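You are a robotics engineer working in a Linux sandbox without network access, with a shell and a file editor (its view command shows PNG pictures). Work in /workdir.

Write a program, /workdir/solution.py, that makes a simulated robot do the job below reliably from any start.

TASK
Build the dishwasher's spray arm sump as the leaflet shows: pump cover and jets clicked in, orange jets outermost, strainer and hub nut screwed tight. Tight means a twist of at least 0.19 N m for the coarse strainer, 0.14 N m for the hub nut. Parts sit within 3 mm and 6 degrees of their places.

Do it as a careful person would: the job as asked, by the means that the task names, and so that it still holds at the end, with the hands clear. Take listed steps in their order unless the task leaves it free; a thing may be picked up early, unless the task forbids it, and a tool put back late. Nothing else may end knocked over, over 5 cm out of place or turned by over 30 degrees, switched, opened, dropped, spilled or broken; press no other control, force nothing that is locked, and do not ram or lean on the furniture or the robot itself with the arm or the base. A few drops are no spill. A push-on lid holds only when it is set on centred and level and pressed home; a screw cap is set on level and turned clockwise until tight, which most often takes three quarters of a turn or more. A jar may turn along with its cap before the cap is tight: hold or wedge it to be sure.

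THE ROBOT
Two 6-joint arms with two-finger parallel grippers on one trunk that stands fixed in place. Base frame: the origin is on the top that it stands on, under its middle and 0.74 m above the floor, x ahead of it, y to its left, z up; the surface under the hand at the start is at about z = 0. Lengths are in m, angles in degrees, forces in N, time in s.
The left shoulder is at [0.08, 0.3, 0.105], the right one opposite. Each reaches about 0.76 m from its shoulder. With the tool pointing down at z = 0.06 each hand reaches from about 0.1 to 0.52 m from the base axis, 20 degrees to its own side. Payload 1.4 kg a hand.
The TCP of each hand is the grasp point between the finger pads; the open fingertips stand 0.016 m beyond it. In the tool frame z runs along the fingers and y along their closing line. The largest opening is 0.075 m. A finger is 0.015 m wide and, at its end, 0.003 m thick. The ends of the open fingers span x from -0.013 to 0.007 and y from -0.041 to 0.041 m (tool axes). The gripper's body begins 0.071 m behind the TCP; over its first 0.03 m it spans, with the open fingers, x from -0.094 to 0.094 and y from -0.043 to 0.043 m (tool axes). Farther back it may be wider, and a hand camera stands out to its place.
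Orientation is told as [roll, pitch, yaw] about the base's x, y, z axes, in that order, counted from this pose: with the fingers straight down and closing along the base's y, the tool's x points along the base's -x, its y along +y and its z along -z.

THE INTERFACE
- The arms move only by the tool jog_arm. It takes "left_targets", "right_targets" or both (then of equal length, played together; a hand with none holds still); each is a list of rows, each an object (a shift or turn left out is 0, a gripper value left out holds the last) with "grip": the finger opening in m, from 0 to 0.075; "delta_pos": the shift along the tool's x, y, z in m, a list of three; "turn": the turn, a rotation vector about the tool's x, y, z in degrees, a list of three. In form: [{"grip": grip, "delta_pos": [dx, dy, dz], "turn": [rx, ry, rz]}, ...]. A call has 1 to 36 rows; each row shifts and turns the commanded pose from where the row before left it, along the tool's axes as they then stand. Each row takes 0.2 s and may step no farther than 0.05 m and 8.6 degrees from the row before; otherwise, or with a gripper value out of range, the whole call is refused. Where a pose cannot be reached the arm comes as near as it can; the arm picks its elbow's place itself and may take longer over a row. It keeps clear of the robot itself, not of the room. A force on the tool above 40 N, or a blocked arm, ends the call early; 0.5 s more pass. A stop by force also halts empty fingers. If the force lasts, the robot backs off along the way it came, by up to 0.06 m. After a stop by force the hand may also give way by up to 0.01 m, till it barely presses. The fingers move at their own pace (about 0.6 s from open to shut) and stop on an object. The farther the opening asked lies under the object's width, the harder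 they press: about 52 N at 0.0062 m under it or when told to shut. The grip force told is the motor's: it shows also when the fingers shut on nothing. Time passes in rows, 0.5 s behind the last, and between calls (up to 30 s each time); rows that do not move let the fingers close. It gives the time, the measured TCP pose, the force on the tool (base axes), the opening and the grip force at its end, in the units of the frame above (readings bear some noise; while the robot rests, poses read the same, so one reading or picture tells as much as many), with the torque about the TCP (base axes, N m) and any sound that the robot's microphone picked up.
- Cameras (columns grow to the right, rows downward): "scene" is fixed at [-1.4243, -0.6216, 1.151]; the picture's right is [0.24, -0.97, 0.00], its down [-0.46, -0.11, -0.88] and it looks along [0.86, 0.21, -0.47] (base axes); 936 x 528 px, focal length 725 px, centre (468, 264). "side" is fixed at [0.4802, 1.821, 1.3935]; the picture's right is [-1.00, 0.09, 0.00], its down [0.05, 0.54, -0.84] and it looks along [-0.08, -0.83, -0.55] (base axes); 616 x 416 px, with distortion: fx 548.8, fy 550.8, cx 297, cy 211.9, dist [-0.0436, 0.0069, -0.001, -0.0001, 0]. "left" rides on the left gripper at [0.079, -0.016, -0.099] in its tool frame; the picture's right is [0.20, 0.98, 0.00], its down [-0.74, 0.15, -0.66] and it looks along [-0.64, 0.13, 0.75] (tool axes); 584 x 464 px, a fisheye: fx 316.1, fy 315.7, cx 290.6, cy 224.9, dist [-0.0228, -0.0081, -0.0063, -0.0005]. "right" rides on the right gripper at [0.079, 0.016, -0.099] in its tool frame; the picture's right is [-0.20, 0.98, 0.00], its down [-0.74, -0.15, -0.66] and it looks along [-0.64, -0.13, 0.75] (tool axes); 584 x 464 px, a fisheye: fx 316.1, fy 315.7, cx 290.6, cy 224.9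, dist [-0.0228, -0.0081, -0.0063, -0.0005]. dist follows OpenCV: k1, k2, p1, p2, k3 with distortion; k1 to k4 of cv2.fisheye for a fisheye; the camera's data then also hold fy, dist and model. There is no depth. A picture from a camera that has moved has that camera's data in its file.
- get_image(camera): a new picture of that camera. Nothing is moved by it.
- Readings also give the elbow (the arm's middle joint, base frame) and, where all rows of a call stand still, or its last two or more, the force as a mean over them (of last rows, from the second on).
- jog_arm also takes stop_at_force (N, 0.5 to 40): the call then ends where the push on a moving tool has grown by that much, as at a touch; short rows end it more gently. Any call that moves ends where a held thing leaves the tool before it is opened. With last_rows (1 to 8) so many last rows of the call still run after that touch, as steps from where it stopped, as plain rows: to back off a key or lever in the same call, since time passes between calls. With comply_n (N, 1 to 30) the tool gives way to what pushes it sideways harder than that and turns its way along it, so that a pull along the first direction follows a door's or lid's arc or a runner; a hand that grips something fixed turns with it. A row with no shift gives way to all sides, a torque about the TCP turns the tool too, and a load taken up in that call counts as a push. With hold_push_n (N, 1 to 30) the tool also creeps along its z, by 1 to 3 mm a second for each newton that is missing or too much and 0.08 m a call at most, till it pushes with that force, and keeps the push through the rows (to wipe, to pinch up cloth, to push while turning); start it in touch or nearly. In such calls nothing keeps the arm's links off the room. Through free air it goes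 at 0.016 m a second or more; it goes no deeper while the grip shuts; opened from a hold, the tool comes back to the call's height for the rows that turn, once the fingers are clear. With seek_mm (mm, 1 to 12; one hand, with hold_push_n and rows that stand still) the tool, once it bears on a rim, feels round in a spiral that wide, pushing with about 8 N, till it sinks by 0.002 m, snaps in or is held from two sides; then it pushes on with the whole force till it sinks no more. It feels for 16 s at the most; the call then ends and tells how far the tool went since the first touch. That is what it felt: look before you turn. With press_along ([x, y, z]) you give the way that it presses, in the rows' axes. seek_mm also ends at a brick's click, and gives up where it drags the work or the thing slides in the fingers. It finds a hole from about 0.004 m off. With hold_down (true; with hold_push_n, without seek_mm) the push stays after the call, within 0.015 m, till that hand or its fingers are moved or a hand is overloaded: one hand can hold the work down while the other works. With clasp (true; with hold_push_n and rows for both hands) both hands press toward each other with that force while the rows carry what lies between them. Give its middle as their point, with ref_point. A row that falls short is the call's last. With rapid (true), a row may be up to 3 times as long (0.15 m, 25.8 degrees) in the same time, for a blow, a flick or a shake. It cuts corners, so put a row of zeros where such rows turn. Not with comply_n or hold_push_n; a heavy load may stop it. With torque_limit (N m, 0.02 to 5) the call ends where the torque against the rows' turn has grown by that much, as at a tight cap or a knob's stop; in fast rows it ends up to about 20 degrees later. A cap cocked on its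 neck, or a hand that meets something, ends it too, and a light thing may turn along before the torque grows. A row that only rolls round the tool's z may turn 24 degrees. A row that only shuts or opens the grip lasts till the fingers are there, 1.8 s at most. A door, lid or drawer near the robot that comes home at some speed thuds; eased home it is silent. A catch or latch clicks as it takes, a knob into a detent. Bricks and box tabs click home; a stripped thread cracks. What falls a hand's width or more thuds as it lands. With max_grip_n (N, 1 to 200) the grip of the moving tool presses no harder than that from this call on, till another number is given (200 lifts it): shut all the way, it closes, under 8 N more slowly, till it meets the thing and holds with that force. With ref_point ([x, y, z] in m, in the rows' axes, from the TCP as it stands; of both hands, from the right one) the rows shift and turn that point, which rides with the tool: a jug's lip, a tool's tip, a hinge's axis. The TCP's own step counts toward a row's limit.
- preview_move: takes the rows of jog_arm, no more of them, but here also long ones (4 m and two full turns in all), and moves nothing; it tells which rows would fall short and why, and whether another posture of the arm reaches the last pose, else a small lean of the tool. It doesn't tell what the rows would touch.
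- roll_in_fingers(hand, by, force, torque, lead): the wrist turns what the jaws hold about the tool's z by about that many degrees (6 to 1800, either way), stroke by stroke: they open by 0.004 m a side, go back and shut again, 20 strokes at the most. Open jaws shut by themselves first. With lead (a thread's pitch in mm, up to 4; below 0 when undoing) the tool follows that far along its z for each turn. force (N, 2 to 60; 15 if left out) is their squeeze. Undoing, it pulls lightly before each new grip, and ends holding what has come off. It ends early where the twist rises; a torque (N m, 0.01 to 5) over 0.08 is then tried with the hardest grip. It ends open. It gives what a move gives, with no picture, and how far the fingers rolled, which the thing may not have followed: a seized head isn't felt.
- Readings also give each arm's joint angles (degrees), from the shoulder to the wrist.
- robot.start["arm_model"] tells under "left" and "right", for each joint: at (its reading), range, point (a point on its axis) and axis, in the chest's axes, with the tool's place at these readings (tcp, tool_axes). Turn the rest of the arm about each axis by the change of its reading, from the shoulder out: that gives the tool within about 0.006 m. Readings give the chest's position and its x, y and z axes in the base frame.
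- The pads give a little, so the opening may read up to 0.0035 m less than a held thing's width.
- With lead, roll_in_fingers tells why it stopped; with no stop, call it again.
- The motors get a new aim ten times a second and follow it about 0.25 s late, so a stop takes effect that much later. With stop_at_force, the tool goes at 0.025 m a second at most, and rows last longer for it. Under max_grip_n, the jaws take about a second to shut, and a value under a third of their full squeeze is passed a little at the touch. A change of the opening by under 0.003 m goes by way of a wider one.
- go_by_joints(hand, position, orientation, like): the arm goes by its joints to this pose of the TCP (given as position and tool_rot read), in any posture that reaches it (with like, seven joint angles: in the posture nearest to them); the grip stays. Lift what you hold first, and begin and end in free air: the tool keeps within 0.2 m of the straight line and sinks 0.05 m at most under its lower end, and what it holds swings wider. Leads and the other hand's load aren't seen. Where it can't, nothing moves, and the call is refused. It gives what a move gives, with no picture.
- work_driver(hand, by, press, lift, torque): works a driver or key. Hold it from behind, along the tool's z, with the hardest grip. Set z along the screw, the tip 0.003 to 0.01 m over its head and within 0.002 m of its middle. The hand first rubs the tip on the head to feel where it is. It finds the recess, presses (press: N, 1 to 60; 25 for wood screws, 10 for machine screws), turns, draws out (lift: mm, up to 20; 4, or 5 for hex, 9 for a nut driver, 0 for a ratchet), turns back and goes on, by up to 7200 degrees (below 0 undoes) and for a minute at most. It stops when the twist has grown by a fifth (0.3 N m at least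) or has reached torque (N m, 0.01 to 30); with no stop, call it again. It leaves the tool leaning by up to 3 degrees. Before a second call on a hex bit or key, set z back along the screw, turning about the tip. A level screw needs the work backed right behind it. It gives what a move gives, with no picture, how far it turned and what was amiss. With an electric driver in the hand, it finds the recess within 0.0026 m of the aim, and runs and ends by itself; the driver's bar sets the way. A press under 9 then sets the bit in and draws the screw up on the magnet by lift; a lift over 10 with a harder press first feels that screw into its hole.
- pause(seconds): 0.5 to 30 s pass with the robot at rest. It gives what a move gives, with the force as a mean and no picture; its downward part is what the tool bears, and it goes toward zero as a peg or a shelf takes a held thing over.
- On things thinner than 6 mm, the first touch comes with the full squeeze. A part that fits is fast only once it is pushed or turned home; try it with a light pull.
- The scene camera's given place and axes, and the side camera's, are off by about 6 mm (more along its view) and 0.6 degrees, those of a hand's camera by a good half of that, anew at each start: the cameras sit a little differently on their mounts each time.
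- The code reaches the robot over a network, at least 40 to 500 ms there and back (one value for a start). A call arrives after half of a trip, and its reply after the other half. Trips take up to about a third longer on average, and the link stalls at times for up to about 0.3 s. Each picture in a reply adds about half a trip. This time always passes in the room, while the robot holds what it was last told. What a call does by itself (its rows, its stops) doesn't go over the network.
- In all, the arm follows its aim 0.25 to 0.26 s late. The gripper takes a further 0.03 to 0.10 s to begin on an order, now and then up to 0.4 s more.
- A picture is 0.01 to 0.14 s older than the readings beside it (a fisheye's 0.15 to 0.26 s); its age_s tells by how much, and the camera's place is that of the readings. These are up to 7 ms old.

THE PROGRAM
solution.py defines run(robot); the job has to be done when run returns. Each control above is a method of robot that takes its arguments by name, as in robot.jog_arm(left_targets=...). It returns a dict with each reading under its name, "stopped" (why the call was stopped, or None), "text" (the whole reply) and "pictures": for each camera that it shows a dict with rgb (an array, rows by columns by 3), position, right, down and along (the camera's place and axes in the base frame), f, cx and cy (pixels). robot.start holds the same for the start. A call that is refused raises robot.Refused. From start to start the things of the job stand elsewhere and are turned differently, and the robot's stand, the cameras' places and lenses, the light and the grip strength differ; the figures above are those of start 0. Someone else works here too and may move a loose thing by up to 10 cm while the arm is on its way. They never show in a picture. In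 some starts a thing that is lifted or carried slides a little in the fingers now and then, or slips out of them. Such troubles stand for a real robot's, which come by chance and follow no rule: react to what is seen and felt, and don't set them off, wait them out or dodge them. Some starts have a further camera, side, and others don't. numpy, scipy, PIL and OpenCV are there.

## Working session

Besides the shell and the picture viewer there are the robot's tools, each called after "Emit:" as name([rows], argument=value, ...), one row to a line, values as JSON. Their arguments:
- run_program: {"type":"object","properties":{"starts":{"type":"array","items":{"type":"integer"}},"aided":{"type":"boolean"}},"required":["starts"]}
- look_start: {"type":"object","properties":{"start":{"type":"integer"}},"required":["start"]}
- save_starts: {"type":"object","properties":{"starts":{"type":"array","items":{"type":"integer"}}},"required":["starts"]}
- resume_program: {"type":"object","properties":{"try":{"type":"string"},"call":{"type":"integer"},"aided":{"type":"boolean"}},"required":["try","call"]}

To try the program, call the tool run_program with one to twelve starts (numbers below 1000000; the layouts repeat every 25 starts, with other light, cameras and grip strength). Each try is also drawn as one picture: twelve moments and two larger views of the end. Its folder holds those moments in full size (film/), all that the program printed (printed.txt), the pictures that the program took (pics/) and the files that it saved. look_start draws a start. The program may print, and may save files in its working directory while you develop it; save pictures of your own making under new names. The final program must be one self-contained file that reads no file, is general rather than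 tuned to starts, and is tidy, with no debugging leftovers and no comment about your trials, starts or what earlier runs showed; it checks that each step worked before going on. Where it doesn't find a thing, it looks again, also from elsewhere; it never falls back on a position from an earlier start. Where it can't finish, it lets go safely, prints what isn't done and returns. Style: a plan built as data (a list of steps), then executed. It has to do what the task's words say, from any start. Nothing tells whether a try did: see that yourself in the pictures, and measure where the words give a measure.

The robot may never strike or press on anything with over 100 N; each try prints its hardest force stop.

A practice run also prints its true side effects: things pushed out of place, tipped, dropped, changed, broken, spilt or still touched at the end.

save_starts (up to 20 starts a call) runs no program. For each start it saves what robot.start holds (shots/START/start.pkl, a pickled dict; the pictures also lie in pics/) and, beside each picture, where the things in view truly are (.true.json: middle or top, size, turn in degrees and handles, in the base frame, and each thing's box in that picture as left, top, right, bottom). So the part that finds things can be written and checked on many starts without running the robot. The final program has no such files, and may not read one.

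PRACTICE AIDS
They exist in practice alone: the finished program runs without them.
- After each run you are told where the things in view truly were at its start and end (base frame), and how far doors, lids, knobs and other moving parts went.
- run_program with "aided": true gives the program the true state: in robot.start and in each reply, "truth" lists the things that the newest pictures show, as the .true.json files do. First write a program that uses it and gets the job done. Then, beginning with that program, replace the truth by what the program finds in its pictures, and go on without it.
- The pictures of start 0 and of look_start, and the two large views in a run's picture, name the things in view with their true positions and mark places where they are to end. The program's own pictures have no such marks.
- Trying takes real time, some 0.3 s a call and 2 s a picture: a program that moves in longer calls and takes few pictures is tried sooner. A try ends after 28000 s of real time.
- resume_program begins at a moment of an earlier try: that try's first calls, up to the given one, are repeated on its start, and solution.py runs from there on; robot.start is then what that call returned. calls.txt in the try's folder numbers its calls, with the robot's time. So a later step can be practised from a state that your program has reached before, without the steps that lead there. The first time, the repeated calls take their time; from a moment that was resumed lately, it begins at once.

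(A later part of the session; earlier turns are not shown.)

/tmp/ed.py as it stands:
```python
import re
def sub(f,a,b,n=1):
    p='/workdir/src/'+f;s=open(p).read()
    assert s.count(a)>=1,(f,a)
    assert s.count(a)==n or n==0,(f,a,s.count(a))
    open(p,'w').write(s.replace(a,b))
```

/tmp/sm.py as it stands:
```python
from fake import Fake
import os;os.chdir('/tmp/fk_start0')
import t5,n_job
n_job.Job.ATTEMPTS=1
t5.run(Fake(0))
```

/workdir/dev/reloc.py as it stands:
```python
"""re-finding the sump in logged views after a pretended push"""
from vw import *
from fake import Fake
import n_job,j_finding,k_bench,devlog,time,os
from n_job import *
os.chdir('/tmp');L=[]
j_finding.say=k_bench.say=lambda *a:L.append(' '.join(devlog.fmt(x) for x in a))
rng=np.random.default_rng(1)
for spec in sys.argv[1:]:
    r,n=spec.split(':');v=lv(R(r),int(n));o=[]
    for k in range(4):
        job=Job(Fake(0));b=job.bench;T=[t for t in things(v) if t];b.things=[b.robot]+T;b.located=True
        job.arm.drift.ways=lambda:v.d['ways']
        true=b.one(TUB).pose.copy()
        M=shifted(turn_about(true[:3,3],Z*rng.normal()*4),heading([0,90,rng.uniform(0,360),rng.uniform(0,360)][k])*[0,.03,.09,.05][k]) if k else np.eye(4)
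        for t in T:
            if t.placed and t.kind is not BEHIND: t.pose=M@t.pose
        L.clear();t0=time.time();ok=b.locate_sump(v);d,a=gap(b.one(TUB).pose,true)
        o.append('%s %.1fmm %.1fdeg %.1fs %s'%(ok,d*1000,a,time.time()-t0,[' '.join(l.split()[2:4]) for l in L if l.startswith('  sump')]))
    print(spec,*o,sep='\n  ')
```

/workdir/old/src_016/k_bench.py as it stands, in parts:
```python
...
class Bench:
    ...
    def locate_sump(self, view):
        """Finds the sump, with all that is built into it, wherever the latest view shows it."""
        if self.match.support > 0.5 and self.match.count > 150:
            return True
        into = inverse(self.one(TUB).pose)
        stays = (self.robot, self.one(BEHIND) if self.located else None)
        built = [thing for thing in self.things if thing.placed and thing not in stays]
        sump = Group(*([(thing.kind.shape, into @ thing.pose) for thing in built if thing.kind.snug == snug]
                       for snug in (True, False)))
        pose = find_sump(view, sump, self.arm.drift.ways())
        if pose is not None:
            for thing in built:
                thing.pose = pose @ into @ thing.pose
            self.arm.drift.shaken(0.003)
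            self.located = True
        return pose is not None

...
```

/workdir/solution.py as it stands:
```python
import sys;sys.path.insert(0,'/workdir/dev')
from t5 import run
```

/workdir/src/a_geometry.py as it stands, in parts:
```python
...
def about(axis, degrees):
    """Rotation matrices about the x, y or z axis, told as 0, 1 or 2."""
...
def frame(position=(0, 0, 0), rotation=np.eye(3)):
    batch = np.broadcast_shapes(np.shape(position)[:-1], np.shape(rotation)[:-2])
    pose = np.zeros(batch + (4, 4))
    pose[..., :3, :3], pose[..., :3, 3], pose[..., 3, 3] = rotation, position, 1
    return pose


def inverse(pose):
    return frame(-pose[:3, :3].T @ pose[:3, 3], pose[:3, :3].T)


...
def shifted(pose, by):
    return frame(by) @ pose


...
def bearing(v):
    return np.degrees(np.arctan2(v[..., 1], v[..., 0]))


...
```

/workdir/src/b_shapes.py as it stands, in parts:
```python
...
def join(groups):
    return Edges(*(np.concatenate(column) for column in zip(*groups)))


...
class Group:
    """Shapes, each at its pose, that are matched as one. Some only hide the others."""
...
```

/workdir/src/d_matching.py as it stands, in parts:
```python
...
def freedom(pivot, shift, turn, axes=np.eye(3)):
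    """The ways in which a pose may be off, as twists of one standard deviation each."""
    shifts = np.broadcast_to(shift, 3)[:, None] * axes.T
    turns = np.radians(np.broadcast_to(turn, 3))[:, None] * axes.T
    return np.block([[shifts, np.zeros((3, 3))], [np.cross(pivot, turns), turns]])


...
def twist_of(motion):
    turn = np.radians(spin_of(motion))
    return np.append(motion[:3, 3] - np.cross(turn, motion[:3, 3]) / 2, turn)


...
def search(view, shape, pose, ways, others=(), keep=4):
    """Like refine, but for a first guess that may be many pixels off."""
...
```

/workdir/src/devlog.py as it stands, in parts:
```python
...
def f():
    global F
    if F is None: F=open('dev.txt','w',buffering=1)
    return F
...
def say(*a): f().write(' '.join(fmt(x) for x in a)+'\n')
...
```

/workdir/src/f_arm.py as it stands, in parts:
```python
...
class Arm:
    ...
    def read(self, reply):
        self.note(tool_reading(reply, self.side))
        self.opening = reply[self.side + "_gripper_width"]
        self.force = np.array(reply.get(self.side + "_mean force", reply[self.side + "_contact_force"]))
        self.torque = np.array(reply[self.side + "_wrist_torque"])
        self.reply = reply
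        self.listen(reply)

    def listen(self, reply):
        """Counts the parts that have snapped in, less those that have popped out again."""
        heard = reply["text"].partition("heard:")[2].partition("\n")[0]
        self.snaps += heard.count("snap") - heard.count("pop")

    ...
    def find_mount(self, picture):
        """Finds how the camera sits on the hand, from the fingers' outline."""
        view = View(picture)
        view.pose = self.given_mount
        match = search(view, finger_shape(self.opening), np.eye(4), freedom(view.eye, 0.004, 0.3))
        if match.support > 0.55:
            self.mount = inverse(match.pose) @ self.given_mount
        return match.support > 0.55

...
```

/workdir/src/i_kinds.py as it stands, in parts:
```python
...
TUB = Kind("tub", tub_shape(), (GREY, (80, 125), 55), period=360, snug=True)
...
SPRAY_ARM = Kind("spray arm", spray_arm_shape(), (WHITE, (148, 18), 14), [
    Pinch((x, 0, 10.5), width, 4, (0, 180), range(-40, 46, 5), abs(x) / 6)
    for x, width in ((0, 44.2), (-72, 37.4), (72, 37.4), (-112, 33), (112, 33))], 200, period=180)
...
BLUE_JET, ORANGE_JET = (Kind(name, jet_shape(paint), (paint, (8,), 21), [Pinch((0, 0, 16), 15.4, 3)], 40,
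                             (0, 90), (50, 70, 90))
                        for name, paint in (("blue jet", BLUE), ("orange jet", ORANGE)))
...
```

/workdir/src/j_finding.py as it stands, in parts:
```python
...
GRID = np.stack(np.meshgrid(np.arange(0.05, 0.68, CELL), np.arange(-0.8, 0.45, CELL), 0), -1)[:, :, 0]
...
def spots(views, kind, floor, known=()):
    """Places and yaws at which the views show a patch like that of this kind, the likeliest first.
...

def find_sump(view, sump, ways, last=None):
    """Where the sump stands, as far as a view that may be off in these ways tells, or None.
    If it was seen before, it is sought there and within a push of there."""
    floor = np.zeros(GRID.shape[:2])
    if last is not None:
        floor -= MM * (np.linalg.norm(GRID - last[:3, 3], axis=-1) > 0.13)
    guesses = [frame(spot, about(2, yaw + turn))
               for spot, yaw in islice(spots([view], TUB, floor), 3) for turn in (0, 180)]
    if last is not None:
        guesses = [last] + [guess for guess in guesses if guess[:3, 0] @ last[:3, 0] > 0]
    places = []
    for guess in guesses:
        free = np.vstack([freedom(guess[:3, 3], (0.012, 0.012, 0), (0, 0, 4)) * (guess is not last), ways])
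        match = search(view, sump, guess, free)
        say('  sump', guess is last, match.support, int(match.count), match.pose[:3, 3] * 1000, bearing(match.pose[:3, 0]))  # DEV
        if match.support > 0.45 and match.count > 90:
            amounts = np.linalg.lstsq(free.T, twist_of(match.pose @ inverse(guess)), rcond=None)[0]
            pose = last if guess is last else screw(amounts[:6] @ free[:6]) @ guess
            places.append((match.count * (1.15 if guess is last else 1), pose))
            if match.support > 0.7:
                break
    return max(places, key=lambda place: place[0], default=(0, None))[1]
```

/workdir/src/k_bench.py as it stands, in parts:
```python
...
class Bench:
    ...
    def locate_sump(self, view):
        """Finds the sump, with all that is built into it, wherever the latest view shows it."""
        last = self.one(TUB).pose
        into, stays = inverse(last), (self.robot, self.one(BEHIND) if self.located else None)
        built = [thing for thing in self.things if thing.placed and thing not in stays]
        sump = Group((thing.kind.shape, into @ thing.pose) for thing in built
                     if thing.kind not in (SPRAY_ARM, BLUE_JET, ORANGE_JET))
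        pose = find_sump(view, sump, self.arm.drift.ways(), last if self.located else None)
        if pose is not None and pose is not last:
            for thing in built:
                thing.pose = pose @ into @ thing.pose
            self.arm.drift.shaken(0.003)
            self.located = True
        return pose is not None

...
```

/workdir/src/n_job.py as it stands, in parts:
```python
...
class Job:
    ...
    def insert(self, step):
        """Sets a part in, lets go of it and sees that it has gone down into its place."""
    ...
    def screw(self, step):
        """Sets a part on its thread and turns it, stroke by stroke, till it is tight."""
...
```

```bash
cd /workdir && cat > /tmp/e4.py <<'E'
import sys;sys.path.insert(0,'/tmp')
from ed import sub
s=open('/workdir/src/j_finding.py').read()
s=s[:s.index('def find_sump')]+'''def find_sump(view, sump, ways, last=None):
    """Where the sump stands, as far as a view that may be off in these ways tells, or None.
    If it was seen before, it is sought there, and then as far around as it can have been pushed."""
    guesses = [frame(spot, about(2, yaw + turn)) for turn in (0, 180)
               for spot, yaw in islice(spots([view], TUB, np.zeros(GRID.shape[:2])), 3)]
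    if last is not None:
        pushes = sorted(product(np.arange(-4, 5) * 0.025, np.arange(-4, 5) * 0.025, [0]), key=np.linalg.norm)
        guesses = [last, *(guess for guess in guesses if gap(guess, last)[0] < 0.13 and gap(guess, last)[1] < 45),
                   *shifted(last, pushes[:61])]
    places = []
    for guess in guesses:
        free = np.vstack([freedom(guess[:3, 3], (0.012, 0.012, 0), (0, 0, 4)) * (guess is not last), ways])
        match = search(view, sump, guess, free, keep=3)
        say('  sump', guess is last, match.support, int(match.count), match.pose[:3, 3] * 1000, bearing(match.pose[:3, 0]))  # DEV
        if match.support > 0.48 and match.count > (90 if last is not None else 250):
            amounts = np.linalg.lstsq(free.T, twist_of(match.pose @ inverse(guess)), rcond=None)[0]
            pose = last if guess is last else screw(amounts[:6] @ free[:6]) @ guess
            places.append((match.count * (1.15 if guess is last else 1), pose))
            if match.support > 0.57:
                break
    return max(places, key=lambda place: place[0], default=(0, None))[1]
'''
open('/workdir/src/j_finding.py','w').write(s)
sub('k_bench.py','''        sump = Group((thing.kind.shape, into @ thing.pose) for thing in built
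                     if thing.kind not in (SPRAY_ARM, BLUE_JET, ORANGE_JET))
''','''        sump = Group(*([(thing.kind.shape, into @ thing.pose) for thing in built if thing.kind.snug == snug]
                       for snug in (True, False)))
''')
E
python3 /tmp/e4.py; sed -i "s/\[' '.join(l.split()\[2:4\]) for l in L if l.startswith('  sump')\]/(len(L),sorted(' '.join(l.split()[2:4]) for l in L if l.startswith('  sump'))[::-1][:5])/" dev/reloc.py; time dev/py reloc.py 016_start101:844 016_start101:672 016_start101:853 016_start122:531 016_start104:407 016_start104:908; grep -h "  sump" runs/016_start*/dev.txt | awk '$2>0.5{print $2,$3}' | head -20 | tr '\n' ';'
```

```text
016_start101:844
  True 0.0mm 0.0deg 0.7s (7, ['0.65 158'])
  True 0.7mm 0.3deg 1.1s (8, ['0.67 163', '0.22 52'])
  True 0.7mm 0.3deg 1.3s (8, ['0.67 163', '0.10 25'])
  True 0.7mm 0.3deg 1.3s (8, ['0.67 163', '0.12 26'])
016_start101:672
  True 0.0mm 0.0deg 17.6s (68, ['0.50 142', '0.50 141', '0.50 141', '0.50 141', '0.50 140'])
  True 0.9mm 0.4deg 18.8s (68, ['0.50 142', '0.50 141', '0.50 140', '0.50 140', '0.50 140'])
  True 0.7mm 0.3deg 17.8s (68, ['0.50 141', '0.50 141', '0.50 141', '0.50 140', '0.50 140'])
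  True 0.8mm 0.3deg 18.4s (68, ['0.50 141', '0.50 140', '0.50 140', '0.50 140', '0.50 140'])
016_start101:853
  True 0.0mm 0.0deg 0.6s (7, ['0.71 149'])
  True 0.4mm 0.1deg 1.4s (10, ['0.72 150', '0.24 59', '0.23 45', '0.13 35'])
  True 0.3mm 0.1deg 9.5s (37, ['0.72 150', '0.25 62', '0.24 65', '0.24 63', '0.23 69'])
  True 0.3mm 0.1deg 2.7s (13, ['0.72 150', '0.19 54', '0.19 52', '0.17 49', '0.15 40'])
016_start122:531
  True 0.0mm 0.0deg 0.5s (7, ['0.59 194'])
  True 0.4mm 0.1deg 0.8s (8, ['0.59 195', '0.22 77'])
  True 0.1mm 0.1deg 4.3s (23, ['0.59 193', '0.28 97', '0.28 94', '0.27 85', '0.25 81'])
  True 0.4mm 0.1deg 1.1s (8, ['0.59 195', '0.21 65'])
016_start104:407
  True 0.0mm 0.0deg 0.6s (7, ['0.75 233'])
  True 0.4mm 0.1deg 1.1s (9, ['0.75 232', '0.23 83', '0.19 78'])
  True 0.1mm 0.1deg 5.3s (27, ['0.75 231', '0.44 89', '0.32 96', '0.25 86', '0.25 85'])
  True 0.4mm 0.1deg 1.2s (10, ['0.75 231', '0.36 130', '0.18 40', '0.15 36'])
016_start104:908
  True 0.0mm 0.0deg 0.6s (7, ['0.69 163'])
  True 0.5mm 0.2deg 1.1s (8, ['0.70 165', '0.39 91'])
  True 0.5mm 0.2deg 1.0s (8, ['0.70 165', '0.17 38'])
  True 0.5mm 0.2deg 1.1s (8, ['0.70 165', '0.18 42'])
0.81 565;0.83 591;0.84 579;0.84 582;0.84 583;0.81 585;0.84 586;0.84 588;
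real	1m51.037s
user	2m15.987s
sys	0m0.586s
```

```bash
cd /workdir && cat > /tmp/e5.py <<'E'
import sys;sys.path.insert(0,'/tmp')
from ed import sub
sub('j_finding.py','''    guesses = [frame(spot, about(2, yaw + turn)) for turn in (0, 180)
               for spot, yaw in islice(spots([view], TUB, np.zeros(GRID.shape[:2])), 3)]
''','''    guesses = [frame(spot, about(2, yaw + turn))
               for spot, yaw in islice(spots([view], TUB, np.zeros(GRID.shape[:2])), 3) for turn in (0, 180)]
''')
sub('j_finding.py','match.support > 0.48 and','match.support > 0.46 and')
sub('j_finding.py','match.support > 0.57:','match.support > 0.55:')
E
python3 /tmp/e5.py
cat > dev/build <<'E'
#!/usr/bin/env python3
"""build [out]: concatenates src into one file"""
import re,sys,glob
text=''
for k in 'abcdehfgijklmn':
    part=''.join(l for l in open(glob.glob('/workdir/src/%s_*.py'%k)[0]) if not l.rstrip().endswith('# DEV'))
    text+=part.strip('\n')+'\n\n\n'
text=re.sub(r'\n{4,}','\n\n\n',text).rstrip('\n')+'\n'
open(sys.argv[1] if len(sys.argv)>1 else '/workdir/solution.py','w').write(text)
print(text.count('\n'),'lines; longest',max(map(len,text.split('\n'))))
E
chmod +x dev/build; dev/build /tmp/built.py; grep -n "say(\|devlog\|truth" /tmp/built.py; dev/py -m pyflakes /tmp/built.py 2>&1 | head; timeout 500 dev/py /tmp/sm.py 2>&1 | tail -5; tail -3 /tmp/fk_start0/dev.txt; cp solution.py dev/stub.py
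```

```text
2183 lines; longest 119
python3.13: No module named pyflakes
insert the check valve: 'text'
Not done: insert the check valve; insert the impeller; click the pump cover; insert the steel screen; insert the fine filter; screw the coarse strainer; insert the thrust washer; insert the spray arm; screw the hub nut; align the spray arm; click the blue jet; click the blue jet; align the spray arm; click the blue jet; click the blue jet; align the spray arm; click the orange jet; click the orange jet; align the spray arm

    c3 r t10 [366.1 -390.1 242.7] w75.0 g0 F [0.0 0.0 0.0] T[0.00 0.00 0.00] lag [-0.1 -1.1 1.7 -0.6 1.0 -0.4]  
CPU 0.76
```

```bash
cd /workdir && sed -i 's/heard = reply\["text"\].partition/heard = reply.get("text", "").partition/' src/f_arm.py && timeout 550 dev/py /tmp/sm.py 2>&1 | cut -c1-200| tail -5; grep -v "spot\|tilt\|miss" /tmp/fk_start0/dev.txt | tail -8 | cut -c1-200; cat > /tmp/undef.py <<'E'
import symtable,builtins,sys,ast
src=open(sys.argv[1]).read();top=symtable.symtable(src,'x','exec')
defined={s.get_name() for s in top.get_symbols() if s.is_assigned() or s.is_imported() or s.is_namespace()}
used=set()
def walk(t):
    for s in t.get_symbols():
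        if s.is_referenced() and (s.is_global() or t is top): used.add(s.get_name())
        if t is not top and t.get_type()!='class' and s.is_local() and s.is_assigned() and not s.is_referenced() and not s.get_name().startswith('_') and not any(s.get_name() in [x.get_name() for x in c.get_symbols()] for c in t.get_children()): print('unused local',t.get_name(),s.get_name())
    for c in t.get_children(): walk(c)
walk(top)
print('undefined',used-defined-set(dir(builtins)),'unused',defined-used)
tree=ast.parse(src);attrs={n.attr for n in ast.walk(tree) if isinstance(n,ast.Attribute) and isinstance(n.ctx,ast.Load)}
print('unused methods',[f.name for c in tree.body if isinstance(c,ast.ClassDef) for f in c.body if isinstance(f,ast.FunctionDef) and f.name not in attrs and not f.name.startswith('__')])
print('unread attrs',{n.attr for n in ast.walk(tree) if isinstance(n,ast.Attribute) and isinstance(n.ctx,ast.Store)}-attrs)
E
dev/build /tmp/built.py; python3 /tmp/undef.py /tmp/built.py; cp /tmp/undef.py dev/undef.py
```

```text
insert the check valve: the sump is nowhere to be seen
Not done: insert the check valve; insert the impeller; click the pump cover; insert the steel screen; insert the fine filter; screw the coarse strainer; insert the thrust washer; insert the spray arm;
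  sump False 0.06 42 [471.3 319.0 -1.2] 36.08
  sump False 0.32 11 [464.4 339.1 17.1] -144.86
  sump False 0.04 29 [646.5 370.9 34.6] 165.02
  sump False 0.03 29 [631.7 378.4 31.4] -14.65
TROUBLE the sump is nowhere to be seen 
    c44 r t62 [365.6 -361.0 244.3] w75.0 g0 F [0.0 0.0 0.0] T[0.00 0.00 0.00] lag [-5.8 -1.5 3.3 -0.9 3.7 -8.6]  
    c45 r t63 [364.1 -383.1 251.1] w75.0 g0 F [0.0 0.0 0.0] T[0.00 0.00 0.00] lag [-0.6 -0.7 2.5 -0.8 1.0 0.4]  
CPU 47.97
2183 lines; longest 119
unused local pieces ring
unused local pieces x
unused local pieces y
unused local pieces radius
unused local effects pose
unused local effects twists
unused local ladder across
unused local spots shares
unused local locate_sump stays
unused local genexpr snug
unused local find_loose unmasked
unused local orbit start
unused local wind_back end
unused local seats turns
undefined set() unused {'run'}
unused methods ['click', 'screw', 'align']
unread attrs set()
```

Emit:
run_program(starts=[103,108,109,110,113,115,117,118,119,123,126,147], aided=true)

```text
start 103: the program ran to its end; ended at 1496 s after 842 calls; force stops 0; side effects: none; picture: runs/017_start103/film.png
truly, at the start (base frame, m): pump impeller middle [0.179, -0.459, 0.012], turned -124.0 degrees; check valve middle [0.323, -0.5, 0.035], turned -90.0 degrees; steel screen middle [0.373, 0.195, 0.039], turned 0.0 degrees; fine filter middle [0.481, -0.36, 0.049], turned -90.0 degrees; thrust washer middle [0.263, -0.498, 0.028], turned -90.0 degrees; new spray arm middle [0.216, -0.111, 0.025], turned -125.0 degrees; pump cover middle [0.401, -0.398, 0.032], turned -175.0 degrees; coarse strainer middle [0.189, -0.328, 0.031], turned -159.0 degrees; hub nut middle [0.445, -0.503, 0.029],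 turned -153.0 degrees; drive jet middle [0.265, -0.403, 0.033], turned -90.0 degrees; wash jet middle [0.323, -0.355, 0.033], turned -90.0 degrees; wash jet middle [0.323, -0.451, 0.033], turned -90.0 degrees; wash jet middle [0.265, -0.355, 0.033], turned -90.0 degrees; wash jet middle [0.265, -0.451, 0.033], turned -90.0 degrees; drive jet middle [0.323, -0.403, 0.033], turned -90.0 degrees; steel brush cup middle [0.253, -0.61, 0.043], turned 0.0 degrees
truly, at the end (base frame, m): pump impeller middle [0.435, -0.227, 0.038], turned -101.0 degrees; steel screen middle [0.429, -0.16, 0.081], turned -90.0 degrees; fine filter middle [0.419, -0.085, 0.057], turned -55.0 degrees; new spray arm middle [0.462, -0.16, 0.124], turned -92.0 degrees; pump cover middle [0.435, -0.228, 0.043], turned -151.0 degrees; coarse strainer middle [0.42, -0.086, 0.079], turned 56.0 degrees; hub nut middle [0.462, -0.16, 0.144], turned -59.0 degrees; drive jet middle [0.467, -0.028, 0.136], turned -27.0 degrees; wash jet middle [0.466, -0.068, 0.136], turned -91.0 degrees; wash jet middle [0.464, -0.108, 0.136], turned -51.0 degrees; wash jet middle [0.459, -0.252, 0.135], turned -94.0 degrees; wash jet middle [0.46, -0.212, 0.135], turned 3.0 degrees; drive jet middle [0.457, -0.292, 0.135], turned 1.0 degrees; small soap bottle middle [0.338, -0.615, 0.059], turned -90.0 degrees; dishwasher sump middle [0.43, -0.16, 0.083], turned -90.0 degrees; steel brush cup middle [0.253, -0.61, 0.043], turned 0.0 degrees
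insert the impeller: the impeller is not where it was
click the blue jet: the jaws have not shut on the blue jet
The sump is built.

start 108: the program ran to its end; ended at 1409 s after 811 calls; force stops 0; side effects: none; picture: runs/017_start108/film.png
truly, at the start (base frame, m): pump impeller middle [0.482, -0.562, 0.012], turned 46.0 degrees; check valve middle [0.323, -0.5, 0.035], turned -90.0 degrees; steel screen middle [0.373, 0.195, 0.039], turned 0.0 degrees; fine filter middle [0.481, -0.36, 0.049], turned -90.0 degrees; thrust washer middle [0.263, -0.498, 0.028], turned -90.0 degrees; new spray arm middle [0.186, -0.142, 0.019], turned 104.0 degrees; pump cover middle [0.403, -0.38, 0.032], turned -98.0 degrees; coarse strainer middle [0.383, -0.513, 0.049], turned -21.0 degrees; hub nut middle [0.201, -0.412, 0.011], turned 59.0 degrees; drive jet middle [0.265, -0.403, 0.033], turned -90.0 degrees; wash jet middle [0.323, -0.355, 0.033], turned -90.0 degrees; wash jet middle [0.323, -0.451, 0.033], turned -90.0 degrees; wash jet middle [0.265, -0.355, 0.033], turned -90.0 degrees; wash jet middle [0.265, -0.451, 0.033], turned -90.0 degrees; drive jet middle [0.323, -0.403, 0.033], turned -90.0 degrees; steel brush cup middle [0.253, -0.61, 0.043], turned 0.0 degrees
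truly, at the end (base frame, m): pump impeller middle [0.435, -0.228, 0.038], turned 117.0 degrees; check valve middle [0.391, -0.163, 0.045], turned -35.0 degrees; steel screen middle [0.43, -0.16, 0.081], turned -90.0 degrees; fine filter middle [0.421, -0.086, 0.057], turned -68.0 degrees; thrust washer middle [0.463, -0.161, 0.114], turned -60.0 degrees; new spray arm middle [0.463, -0.161, 0.124], turned 91.0 degrees; pump cover middle [0.435, -0.228, 0.043], turned -75.0 degrees; coarse strainer middle [0.421, -0.086, 0.079], turned -30.0 degrees; hub nut middle [0.463, -0.16, 0.144], turned 90.0 degrees; drive jet middle [0.462, -0.029, 0.136], turned -37.0 degrees; wash jet middle [0.462, -0.109, 0.136], turned -45.0 degrees; wash jet middle [0.463, -0.213, 0.135], turned -64.0 degrees; wash jet middle [0.462, -0.069, 0.136], turned 31.0 degrees; wash jet middle [0.464, -0.253, 0.135], turned 14.0 degrees; drive jet middle [0.464, -0.293, 0.135], turned -2.0 degrees; dishwasher sump middle [0.431, -0.16, 0.083], turned -90.0 degrees
click the pump cover: the pump cover has left the fingers
The sump is built.

start 109: the program ran to its end; ended at 698 s after 421 calls; force stops 0; side effects: none; picture: runs/017_start109/film.png
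truly, at the start (base frame, m): pump impeller middle [0.491, -0.427, 0.03], turned 7.0 degrees; check valve middle [0.323, -0.5, 0.035], turned -90.0 degrees; steel screen middle [0.373, 0.195, 0.039], turned 0.0 degrees; fine filter middle [0.481, -0.36, 0.049], turned -90.0 degrees; thrust washer middle [0.263, -0.498, 0.028], turned -90.0 degrees; new spray arm middle [0.198, -0.142, 0.021], turned 109.0 degrees; pump cover middle [0.391, -0.345, 0.032], turned -90.0 degrees; coarse strainer middle [0.187, -0.449, 0.031], turned 31.0 degrees; hub nut middle [0.425, -0.548, 0.011], turned -46.0 degrees; drive jet middle [0.265, -0.403, 0.033], turned -90.0 degrees; wash jet middle [0.323, -0.355, 0.033], turned -90.0 degrees; wash jet middle [0.323, -0.451, 0.033], turned -90.0 degrees; wash jet middle [0.265, -0.355, 0.033], turned -90.0 degrees; wash jet middle [0.265, -0.451, 0.033], turned -90.0 degrees; drive jet middle [0.323, -0.403, 0.033], turned -90.0 degrees; steel brush cup middle [0.253, -0.61, 0.043], turned 0.0 degrees
truly, at the end (base frame, m): steel screen middle [0.432, -0.159, 0.081], turned -90.0 degrees; fine filter middle [0.419, -0.086, 0.082], turned -79.0 degrees; thrust washer middle [0.263, -0.498, 0.028], turned -90.0 degrees; new spray arm middle [0.198, -0.141, 0.021], turned 109.0 degrees; pump cover middle [0.438, -0.229, 0.043], turned 28.0 degrees; coarse strainer middle [0.187, -0.449, 0.031], turned 31.0 degrees; hub nut middle [0.425, -0.548, 0.011], turned -46.0 degrees; drive jet middle [0.266, -0.403, 0.033], turned -90.0 degrees; wash jet middle [0.324, -0.356, 0.033], turned -90.0 degrees; wash jet middle [0.324, -0.452, 0.033], turned -90.0 degrees; wash jet middle [0.266, -0.355, 0.033], turned -90.0 degrees; wash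 jet middle [0.266, -0.451, 0.033], turned -90.0 degrees; drive jet middle [0.324, -0.404, 0.033], turned -90.0 degrees; small soap bottle middle [0.338, -0.615, 0.059], turned -90.0 degrees; dishwasher sump middle [0.434, -0.161, 0.083], turned -90.0 degrees; steel brush cup middle [0.253, -0.61, 0.043], turned 0.0 degrees
insert the fine filter: the fine filter does not go in
insert the fine filter: the fine filter does not sit in its place
insert the fine filter: no fine filter is to be seen
insert the fine filter: no fine filter is to be seen
insert the fine filter: no fine filter is to be seen
Not done: insert the fine filter; screw the coarse strainer; insert the thrust washer; insert the spray arm; screw the hub nut; align the spray arm; click the blue jet; click the blue jet; align the spray arm; click the blue jet; click the blue jet; align the spray arm; click the orange jet; click the orange jet; align the spray arm

start 110: the program ran to its end; ended at 1554 s after 825 calls; force stops 0; side effects: none; picture: runs/017_start110/film.png
truly, at the start (base frame, m): pump impeller middle [0.398, -0.425, 0.03], turned -90.0 degrees; check valve middle [0.323, -0.5, 0.035], turned -90.0 degrees; steel screen middle [0.373, 0.195, 0.039], turned 0.0 degrees; fine filter middle [0.481, -0.36, 0.049], turned -90.0 degrees; thrust washer middle [0.263, -0.498, 0.028], turned -90.0 degrees; new spray arm middle [0.179, -0.157, 0.008], turned 94.0 degrees; pump cover middle [0.382, -0.497, 0.032], turned -173.0 degrees; coarse strainer middle [0.491, -0.589, 0.026], turned -164.0 degrees; hub nut middle [0.198, -0.412, 0.011], turned 15.0 degrees; drive jet middle [0.265, -0.403, 0.033], turned -90.0 degrees; wash jet middle [0.323, -0.355,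 0.033], turned -90.0 degrees; wash jet middle [0.323, -0.451, 0.033], turned -90.0 degrees; wash jet middle [0.265, -0.355, 0.033], turned -90.0 degrees; wash jet middle [0.265, -0.451, 0.033], turned -90.0 degrees; drive jet middle [0.323, -0.403, 0.033], turned -90.0 degrees; steel brush cup middle [0.253, -0.61, 0.043], turned 0.0 degrees
truly, at the end (base frame, m): steel screen middle [0.431, -0.159, 0.081], turned -90.0 degrees; fine filter middle [0.42, -0.086, 0.057], turned -108.0 degrees; new spray arm middle [0.463, -0.161, 0.124], turned 91.0 degrees; coarse strainer middle [0.421, -0.086, 0.079], turned -102.0 degrees; hub nut middle [0.463, -0.16, 0.144], turned 47.0 degrees; drive jet middle [0.461, -0.029, 0.136], turned -19.0 degrees; wash jet middle [0.465, -0.253, 0.135], turned 0.0 degrees; wash jet middle [0.462, -0.109, 0.136], turned -148.0 degrees; wash jet middle [0.462, -0.069, 0.136], turned 56.0 degrees; wash jet middle [0.464, -0.213, 0.135], turned -134.0 degrees; drive jet middle [0.465, -0.293, 0.135], turned -61.0 degrees; dishwasher sump middle [0.431, -0.16, 0.083], turned -90.0 degrees; small soap bottle middle [0.338, -0.615, 0.059], turned -90.0 degrees; sump board middle [0.373, -0.14, 0.017], turned -90.0 degrees; dish towel middle [0.511, 0.314, 0.02], its own corners [[0.379, 0.371, 0.002], [0.47, 0.332, 0.001], [0.645, 0.288, 0.002], [0.507, 0.222, 0.0]], 22% lying open; spray arm sump leaflet middle [0.643, -0.125, 0.133], turned -90.0 degrees
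The sump is built.

start 113: the program ran to its end; ended at 1106 s after 554 calls; force stops 0; side effects: none; picture: runs/017_start113/film.png
truly, at the start (base frame, m): pump impeller middle [0.38, -0.454, 0.03], turned 39.0 degrees; steel screen middle [0.373, 0.195, 0.039], turned 0.0 degrees; fine filter middle [0.481, -0.36, 0.049], turned -90.0 degrees; thrust washer middle [0.263, -0.498, 0.028], turned -90.0 degrees; new spray arm middle [0.191, -0.181, 0.008], turned -88.0 degrees; pump cover middle [0.391, -0.345, 0.032], turned -90.0 degrees; coarse strainer middle [0.441, -0.604, 0.026], turned -148.0 degrees; hub nut middle [0.36, -0.554, 0.016], turned 174.0 degrees; drive jet middle [0.265, -0.403, 0.033], turned -90.0 degrees; wash jet middle [0.323, -0.355, 0.033], turned -90.0 degrees; wash jet middle [0.323, -0.451, 0.033], turned -90.0 degrees; wash jet middle [0.265, -0.355, 0.033], turned -90.0 degrees; wash jet middle [0.265, -0.451, 0.033], turned -90.0 degrees; drive jet middle [0.323, -0.403, 0.033], turned -90.0 degrees; steel brush cup middle [0.253, -0.61, 0.043], turned 0.0 degrees; dish towel middle [0.511, 0.316, 0.022], its own corners [[0.38, 0.371, 0.003], [0.47, 0.332, 0.001], [0.645, 0.288, 0.002], [0.508, 0.222, 0.0]], 22% lying open
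truly, at the end (base frame, m): pump impeller middle [0.437, -0.229, 0.038], turned -66.0 degrees; steel screen middle [0.433, -0.161, 0.081], turned -90.0 degrees; fine filter middle [0.425, -0.087, 0.057], turned -138.0 degrees; new spray arm middle [0.465, -0.162, 0.124], turned 76.0 degrees; coarse strainer middle [0.425, -0.087, 0.079], turned 49.0 degrees; hub nut middle [0.431, -0.154, 0.082], turned -87.0 degrees; wash jet middle [0.324, -0.355, 0.033], turned -90.0 degrees; wash jet middle [0.324, -0.451, 0.033], turned -90.0 degrees; wash jet middle [0.266, -0.355, 0.033], turned -90.0 degrees; small soap bottle middle [0.339, -0.616, 0.059], turned -90.0 degrees; dishwasher sump middle [0.434, -0.161, 0.083], turned -91.0 degrees; steel brush cup middle [0.253, -0.61, 0.043], turned 0.0 degrees; sump board middle [0.376, -0.141, 0.017], turned -90.0 degrees; dish towel middle [0.511, 0.314, 0.02], its own corners [[0.379, 0.371, 0.002], [0.47, 0.332, 0.001], [0.645, 0.288, 0.002], [0.507, 0.222, 0.0]], 23% lying open; spray arm sump leaflet middle [0.643, -0.125, 0.133], turned -90.0 degrees; bamboo caddy middle [0.64, -0.565, 0.02], turned 0.0 degrees
screw the hub nut: the hub nut is not where it was
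screw the hub nut: the hub nut is not where it was
screw the hub nut: the hub nut is not where it was
screw the hub nut: the hub nut is not where it was
screw the hub nut: the hub nut is not where it was
Not done: screw the hub nut; align the spray arm; click the blue jet; click the blue jet; align the spray arm; click the blue jet; click the blue jet; align the spray arm; click the orange jet; click the orange jet; align the spray arm

start 115: the program ran to its end; ended at 1382 s after 807 calls; force stops 0; side effects: none; picture: runs/017_start115/film.png
truly, at the start (base frame, m): pump impeller middle [0.209, -0.314, 0.02], turned 148.0 degrees; check valve middle [0.323, -0.5, 0.035], turned -90.0 degrees; steel screen middle [0.373, 0.195, 0.039], turned 0.0 degrees; fine filter middle [0.481, -0.36, 0.049], turned -90.0 degrees; thrust washer middle [0.263, -0.498, 0.028], turned -90.0 degrees; new spray arm middle [0.273, -0.17, 0.026], turned -90.0 degrees; pump cover middle [0.18, -0.376, 0.014], turned -174.0 degrees; coarse strainer middle [0.453, -0.567, 0.031], turned 2.0 degrees; hub nut middle [0.447, -0.49, 0.029], turned 95.0 degrees; drive jet middle [0.265, -0.403, 0.033], turned -90.0 degrees; wash jet middle [0.323, -0.355, 0.033], turned -90.0 degrees; wash jet middle [0.323, -0.451, 0.033], turned -90.0 degrees; wash jet middle [0.265, -0.355, 0.033], turned -90.0 degrees; wash jet middle [0.265, -0.451, 0.033], turned -90.0 degrees; drive jet middle [0.323, -0.403, 0.033], turned -90.0 degrees; steel brush cup middle [0.253, -0.61, 0.043], turned 0.0 degrees
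truly, at the end (base frame, m): pump impeller middle [0.434, -0.228, 0.038], turned 127.0 degrees; steel screen middle [0.429, -0.16, 0.081], turned -90.0 degrees; fine filter middle [0.42, -0.086, 0.057], turned -3.0 degrees; new spray arm middle [0.463, -0.159, 0.124], turned 92.0 degrees; pump cover middle [0.435, -0.228, 0.043], turned 78.0 degrees; coarse strainer middle [0.421, -0.086, 0.079], turned 150.0 degrees; hub nut middle [0.462, -0.16, 0.144], turned -172.0 degrees; drive jet middle [0.467, -0.291, 0.135], turned 2.0 degrees; wash jet middle [0.46, -0.067, 0.136], turned 37.0 degrees; wash jet middle [0.461, -0.107, 0.136], turned -154.0 degrees; wash jet middle [0.464, -0.211, 0.135], turned -29.0 degrees; wash jet middle [0.466, -0.251, 0.135], turned 5.0 degrees; drive jet middle [0.459, -0.027, 0.136], turned 68.0 degrees; small soap bottle middle [0.338, -0.615, 0.059], turned -90.0 degrees; dishwasher sump middle [0.43, -0.16, 0.083], turned -90.0 degrees; steel brush cup middle [0.253, -0.61, 0.043], turned 0.0 degrees
The sump is built.

start 117: the program ran to its end; ended at 1447 s after 782 calls; force stops 0; side effects: none; picture: runs/017_start117/film.png
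truly, at the start (base frame, m): pump impeller middle [0.427, -0.579, 0.012], turned -70.0 degrees; check valve middle [0.323, -0.5, 0.035], turned -90.0 degrees; steel screen middle [0.373, 0.195, 0.039], turned 0.0 degrees; fine filter middle [0.481, -0.36, 0.049], turned -90.0 degrees; thrust washer middle [0.263, -0.498, 0.028], turned -90.0 degrees; new spray arm middle [0.273, -0.17, 0.026], turned -90.0 degrees; pump cover middle [0.17, -0.213, 0.014], turned -11.0 degrees; coarse strainer middle [0.424, -0.46, 0.049], turned -100.0 degrees; hub nut middle [0.197, -0.495, 0.016], turned 67.0 degrees; drive jet middle [0.265, -0.403, 0.033], turned -90.0 degrees; wash jet middle [0.323, -0.355, 0.033], turned -90.0 degrees; wash jet middle [0.323, -0.451, 0.033], turned -90.0 degrees; wash jet middle [0.265, -0.355, 0.033], turned -90.0 degrees; wash jet middle [0.265, -0.451, 0.033], turned -90.0 degrees; drive jet middle [0.323, -0.403, 0.033], turned -90.0 degrees; steel brush cup middle [0.253, -0.61, 0.043], turned 0.0 degrees
truly, at the end (base frame, m): steel screen middle [0.43, -0.16, 0.081], turned -90.0 degrees; fine filter middle [0.421, -0.085, 0.057], turned -74.0 degrees; new spray arm middle [0.463, -0.16, 0.124], turned -88.0 degrees; pump cover middle [0.436, -0.227, 0.043], turned 158.0 degrees; coarse strainer middle [0.421, -0.085, 0.079], turned -16.0 degrees; hub nut middle [0.463, -0.16, 0.144], turned -147.0 degrees; wash jet middle [0.465, -0.212, 0.135], turned -135.0 degrees; wash jet middle [0.467, -0.252, 0.135], turned -76.0 degrees; wash jet middle [0.461, -0.108, 0.136], turned 98.0 degrees; drive jet middle [0.469, -0.292, 0.135], turned 34.0 degrees; small soap bottle middle [0.338, -0.615, 0.059], turned -90.0 degrees;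 dishwasher sump middle [0.431, -0.159, 0.083], turned -90.0 degrees; steel brush cup middle [0.253, -0.61, 0.043], turned 0.0 degrees; sump board middle [0.373, -0.14, 0.017], turned -90.0 degrees; dish towel middle [0.511, 0.315, 0.02], its own corners [[0.379, 0.371, 0.002], [0.47, 0.332, 0.001], [0.645, 0.288, 0.002], [0.508, 0.222, 0.0]], 22% lying open; spray arm sump leaflet middle [0.643, -0.125, 0.133], turned -90.0 degrees
The sump is built.

start 118: the program ran to its end; ended at 1897 s after 969 calls; force stops 2, the hardest at 40 N; side effects: none; picture: runs/017_start118/film.png
truly, at the start (base frame, m): pump impeller middle [0.183, -0.508, 0.012], turned 16.0 degrees; check valve middle [0.323, -0.5, 0.035], turned -90.0 degrees; steel screen middle [0.373, 0.195, 0.039], turned 0.0 degrees; fine filter middle [0.481, -0.36, 0.049], turned -90.0 degrees; thrust washer middle [0.263, -0.498, 0.028], turned -90.0 degrees; new spray arm middle [0.196, -0.05, 0.023], turned 136.0 degrees; pump cover middle [0.487, -0.558, 0.014], turned -54.0 degrees; coarse strainer middle [0.478, -0.46, 0.049], turned -90.0 degrees; hub nut middle [0.152, -0.297, 0.011], turned -94.0 degrees; drive jet middle [0.265, -0.403, 0.033], turned -90.0 degrees; wash jet middle [0.323, -0.355, 0.033], turned -90.0 degrees; wash jet middle [0.323, -0.451, 0.033], turned -90.0 degrees; wash jet middle [0.265, -0.355, 0.033], turned -90.0 degrees; wash jet middle [0.265, -0.451, 0.033], turned -90.0 degrees; drive jet middle [0.323, -0.403, 0.033], turned -90.0 degrees; steel brush cup middle [0.253, -0.61, 0.043], turned 0.0 degrees
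truly, at the end (base frame, m): pump impeller middle [0.435, -0.227, 0.038], turned 28.0 degrees; check valve middle [0.391, -0.162, 0.045], turned -78.0 degrees; steel screen middle [0.431, -0.159, 0.081], turned -90.0 degrees; fine filter middle [0.42, -0.085, 0.057], turned -65.0 degrees; thrust washer middle [0.462, -0.158, 0.114], turned -61.0 degrees; new spray arm middle [0.462, -0.158, 0.124], turned 91.0 degrees; pump cover middle [0.435, -0.227, 0.043], turned -12.0 degrees; coarse strainer middle [0.42, -0.085, 0.079], turned -32.0 degrees; hub nut middle [0.462, -0.159, 0.144], turned 22.0 degrees; drive jet middle [0.464, -0.29, 0.135], turned -14.0 degrees; wash jet middle [0.464, -0.25, 0.135], turned 54.0 degrees; wash jet middle [0.462, -0.106, 0.136], turned -110.0 degrees; wash jet middle [0.461, -0.066, 0.136], turned 23.0 degrees; wash jet middle [0.463, -0.21, 0.135], turned 1.0 degrees; drive jet middle [0.46, -0.026, 0.136], turned 65.0 degrees; dishwasher sump middle [0.43, -0.159, 0.083], turned -90.0 degrees
click the pump cover: the pump cover does not go in
screw the hub nut: the hub nut cannot be taken hold of where it lies
screw the hub nut: the fingers do not get round the hub nut
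The sump is built.

start 119: the program ran to its end; ended at 1231 s after 751 calls; force stops 0; side effects: none; picture: runs/017_start119/film.png
truly, at the start (base frame, m): pump impeller middle [0.406, -0.558, 0.012], turned 27.0 degrees; check valve middle [0.323, -0.5, 0.035], turned -90.0 degrees; steel screen middle [0.373, 0.195, 0.039], turned 0.0 degrees; fine filter middle [0.481, -0.36, 0.049], turned -90.0 degrees; thrust washer middle [0.263, -0.498, 0.028], turned -90.0 degrees; new spray arm middle [0.208, -0.07, 0.023], turned 114.0 degrees; pump cover middle [0.408, -0.363, 0.032], turned 12.0 degrees; coarse strainer middle [0.478, -0.46, 0.049], turned -90.0 degrees; hub nut middle [0.369, -0.481, 0.029], turned 7.0 degrees; drive jet middle [0.265, -0.403, 0.033], turned -90.0 degrees; wash jet middle [0.323, -0.355, 0.033], turned -90.0 degrees; wash jet middle [0.323, -0.451, 0.033], turned -90.0 degrees; wash jet middle [0.265, -0.355, 0.033], turned -90.0 degrees; wash jet middle [0.265, -0.451, 0.033], turned -90.0 degrees; drive jet middle [0.323, -0.403, 0.033], turned -90.0 degrees; steel brush cup middle [0.253, -0.61, 0.043], turned 0.0 degrees
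truly, at the end (base frame, m): pump impeller middle [0.436, -0.228, 0.038], turned 28.0 degrees; steel screen middle [0.43, -0.162, 0.081], turned -90.0 degrees; fine filter middle [0.421, -0.086, 0.057], turned -75.0 degrees; new spray arm middle [0.464, -0.161, 0.124], turned 90.0 degrees; pump cover middle [0.437, -0.228, 0.043], turned -75.0 degrees; coarse strainer middle [0.422, -0.086, 0.079], turned -30.0 degrees; hub nut middle [0.464, -0.161, 0.144], turned 84.0 degrees; drive jet middle [0.465, -0.029, 0.136], turned 2.0 degrees; wash jet middle [0.464, -0.253, 0.135], turned 4.0 degrees; wash jet middle [0.464, -0.213, 0.135], turned 3.0 degrees; wash jet middle [0.464, -0.069, 0.136], turned -47.0 degrees; wash jet middle [0.464, -0.109, 0.136], turned 32.0 degrees; drive jet middle [0.463, -0.293, 0.135], turned 5.0 degrees; small soap bottle middle [0.338, -0.615, 0.059], turned -90.0 degrees; dishwasher sump middle [0.432, -0.16, 0.083], turned -90.0 degrees; steel brush cup middle [0.253, -0.61, 0.043], turned 0.0 degrees
The sump is built.

start 123: the program ran to its end; ended at 1315 s after 744 calls; force stops 0; side effects: none; picture: runs/017_start123/film.png
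truly, at the start (base frame, m): pump impeller middle [0.179, -0.474, 0.012], turned -124.0 degrees; check valve middle [0.323, -0.5, 0.035], turned -90.0 degrees; steel screen middle [0.373, 0.195, 0.039], turned 0.0 degrees; fine filter middle [0.481, -0.36, 0.049], turned -90.0 degrees; thrust washer middle [0.263, -0.498, 0.028], turned -90.0 degrees; new spray arm middle [0.217, -0.182, 0.025], turned 118.0 degrees; pump cover middle [0.38, -0.5, 0.032], turned -12.0 degrees; coarse strainer middle [0.478, -0.46, 0.049], turned -90.0 degrees; hub nut middle [0.165, -0.385, 0.011], turned -22.0 degrees; drive jet middle [0.265, -0.403, 0.033], turned -90.0 degrees; wash jet middle [0.323, -0.355, 0.033], turned -90.0 degrees; wash jet middle [0.323, -0.451, 0.033], turned -90.0 degrees; wash jet middle [0.265, -0.355, 0.033], turned -90.0 degrees; wash jet middle [0.265, -0.451, 0.033], turned -90.0 degrees; drive jet middle [0.323, -0.403, 0.033], turned -90.0 degrees; steel brush cup middle [0.253, -0.61, 0.043], turned 0.0 degrees
truly, at the end (base frame, m): pump impeller middle [0.435, -0.227, 0.038], turned -76.0 degrees; steel screen middle [0.428, -0.16, 0.081], turned -90.0 degrees; fine filter middle [0.419, -0.087, 0.058], turned -87.0 degrees; new spray arm middle [0.462, -0.159, 0.124], turned -89.0 degrees; pump cover middle [0.435, -0.228, 0.043], turned -51.0 degrees; coarse strainer middle [0.42, -0.086, 0.079], turned -15.0 degrees; hub nut middle [0.462, -0.16, 0.144], turned -23.0 degrees; drive jet middle [0.464, -0.291, 0.135], turned -9.0 degrees; wash jet middle [0.46, -0.067, 0.136], turned 1.0 degrees; wash jet middle [0.462, -0.211, 0.136], turned -16.0 degrees; wash jet middle [0.463, -0.251, 0.135], turned -139.0 degrees; wash jet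 middle [0.461, -0.107, 0.136], turned 2.0 degrees; drive jet middle [0.46, -0.027, 0.136], turned -13.0 degrees; dishwasher sump middle [0.43, -0.16, 0.083], turned -90.0 degrees; small soap bottle middle [0.338, -0.615, 0.059], turned -90.0 degrees; sump board middle [0.372, -0.14, 0.018], turned -90.0 degrees
The sump is built.

start 126: the program ran to its end; ended at 2159 s after 1195 calls; force stops 0; side effects: none; picture: runs/017_start126/film.png
truly, at the start (base frame, m): pump impeller middle [0.432, -0.427, 0.03], turned 22.0 degrees; check valve middle [0.323, -0.5, 0.035], turned -90.0 degrees; steel screen middle [0.373, 0.195, 0.039], turned 0.0 degrees; fine filter middle [0.481, -0.36, 0.049], turned -90.0 degrees; thrust washer middle [0.263, -0.498, 0.028], turned -90.0 degrees; new spray arm middle [0.273, -0.17, 0.026], turned -90.0 degrees; pump cover middle [0.188, -0.217, 0.014], turned 115.0 degrees; coarse strainer middle [0.492, -0.608, 0.026], turned 156.0 degrees; hub nut middle [0.165, -0.515, 0.011], turned 80.0 degrees; drive jet middle [0.265, -0.403, 0.033], turned -90.0 degrees; wash jet middle [0.323, -0.355, 0.033], turned -90.0 degrees; wash jet middle [0.323, -0.451, 0.033], turned -90.0 degrees; wash jet middle [0.265, -0.355, 0.033], turned -90.0 degrees; wash jet middle [0.265, -0.451, 0.033], turned -90.0 degrees; drive jet middle [0.323, -0.403, 0.033], turned -90.0 degrees; steel brush cup middle [0.253, -0.61, 0.043], turned 0.0 degrees
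truly, at the end (base frame, m): pump impeller middle [0.435, -0.228, 0.038], turned 113.0 degrees; check valve middle [0.39, -0.163, 0.045], turned 118.0 degrees; steel screen middle [0.429, -0.16, 0.081], turned -90.0 degrees; fine filter middle [0.421, -0.085, 0.057], turned -88.0 degrees; thrust washer middle [0.462, -0.159, 0.114], turned 140.0 degrees; new spray arm middle [0.463, -0.16, 0.124], turned 90.0 degrees; pump cover middle [0.435, -0.227, 0.043], turned 28.0 degrees; coarse strainer middle [0.421, -0.085, 0.079], turned 118.0 degrees; hub nut middle [0.462, -0.16, 0.144], turned -99.0 degrees; drive jet middle [0.464, -0.292, 0.135], turned -21.0 degrees; wash jet middle [0.464, -0.252, 0.135], turned -43.0 degrees; wash jet middle [0.463, -0.108, 0.136], turned -148.0 degrees; wash jet middle [0.463, -0.068, 0.136], turned -102.0 degrees; wash jet middle [0.463, -0.212, 0.135], turned 14.0 degrees; drive jet middle [0.463, -0.028, 0.136], turned -51.0 degrees; dishwasher sump middle [0.43, -0.159, 0.083], turned -90.0 degrees
insert the spray arm: the spray arm is not where it was
click the orange jet: the orange jet has popped out again
click the orange jet: the orange jet does not go in
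click the orange jet: the orange jet does not go in
click the orange jet: the orange jet does not go in
The sump is built.

start 147: the program ran to its end; ended at 1426 s after 860 calls; force stops 0; side effects: none; picture: runs/017_start147/film.png
truly, at the start (base frame, m): pump impeller middle [0.195, -0.506, 0.012], turned 164.0 degrees; check valve middle [0.323, -0.5, 0.035], turned -90.0 degrees; steel screen middle [0.373, 0.195, 0.039], turned 0.0 degrees; fine filter middle [0.481, -0.36, 0.049], turned -90.0 degrees; thrust washer middle [0.263, -0.498, 0.028], turned -90.0 degrees; new spray arm middle [0.204, -0.158, 0.022], turned 111.0 degrees; pump cover middle [0.196, -0.358, 0.023], turned 49.0 degrees; coarse strainer middle [0.454, -0.466, 0.049], turned -115.0 degrees; hub nut middle [0.416, -0.571, 0.011], turned 112.0 degrees; drive jet middle [0.265, -0.403, 0.033], turned -90.0 degrees; wash jet middle [0.323, -0.355, 0.033], turned -90.0 degrees; wash jet middle [0.323, -0.451, 0.033], turned -90.0 degrees; wash jet middle [0.265, -0.355, 0.033], turned -90.0 degrees; wash jet middle [0.265, -0.451, 0.033], turned -90.0 degrees; drive jet middle [0.323, -0.403, 0.033], turned -90.0 degrees; steel brush cup middle [0.253, -0.61, 0.043], turned 0.0 degrees
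truly, at the end (base frame, m): check valve middle [0.391, -0.163, 0.045], turned -41.0 degrees; steel screen middle [0.429, -0.16, 0.081], turned -90.0 degrees; fine filter middle [0.421, -0.086, 0.058], turned -91.0 degrees; thrust washer middle [0.463, -0.16, 0.115], turned -47.0 degrees; new spray arm middle [0.463, -0.16, 0.125], turned 92.0 degrees; pump cover middle [0.436, -0.228, 0.043], turned 33.0 degrees; coarse strainer middle [0.421, -0.086, 0.08], turned -122.0 degrees; hub nut middle [0.463, -0.16, 0.144], turned -144.0 degrees; drive jet middle [0.457, -0.029, 0.136], turned -11.0 degrees; wash jet middle [0.467, -0.252, 0.136], turned -82.0 degrees; wash jet middle [0.46, -0.108, 0.136], turned -87.0 degrees; wash jet middle [0.459, -0.069, 0.136], turned 49.0 degrees; wash jet middle [0.465, -0.212, 0.136], turned 9.0 degrees; drive jet middle [0.468, -0.292, 0.135], turned 3.0 degrees; small soap bottle middle [0.338, -0.615, 0.059], turned -90.0 degrees; dishwasher sump middle [0.431, -0.16, 0.083], turned -90.0 degrees
insert the impeller: the impeller is not where it was
align the spray arm: the spray arm does not stay in line
The sump is built.
```

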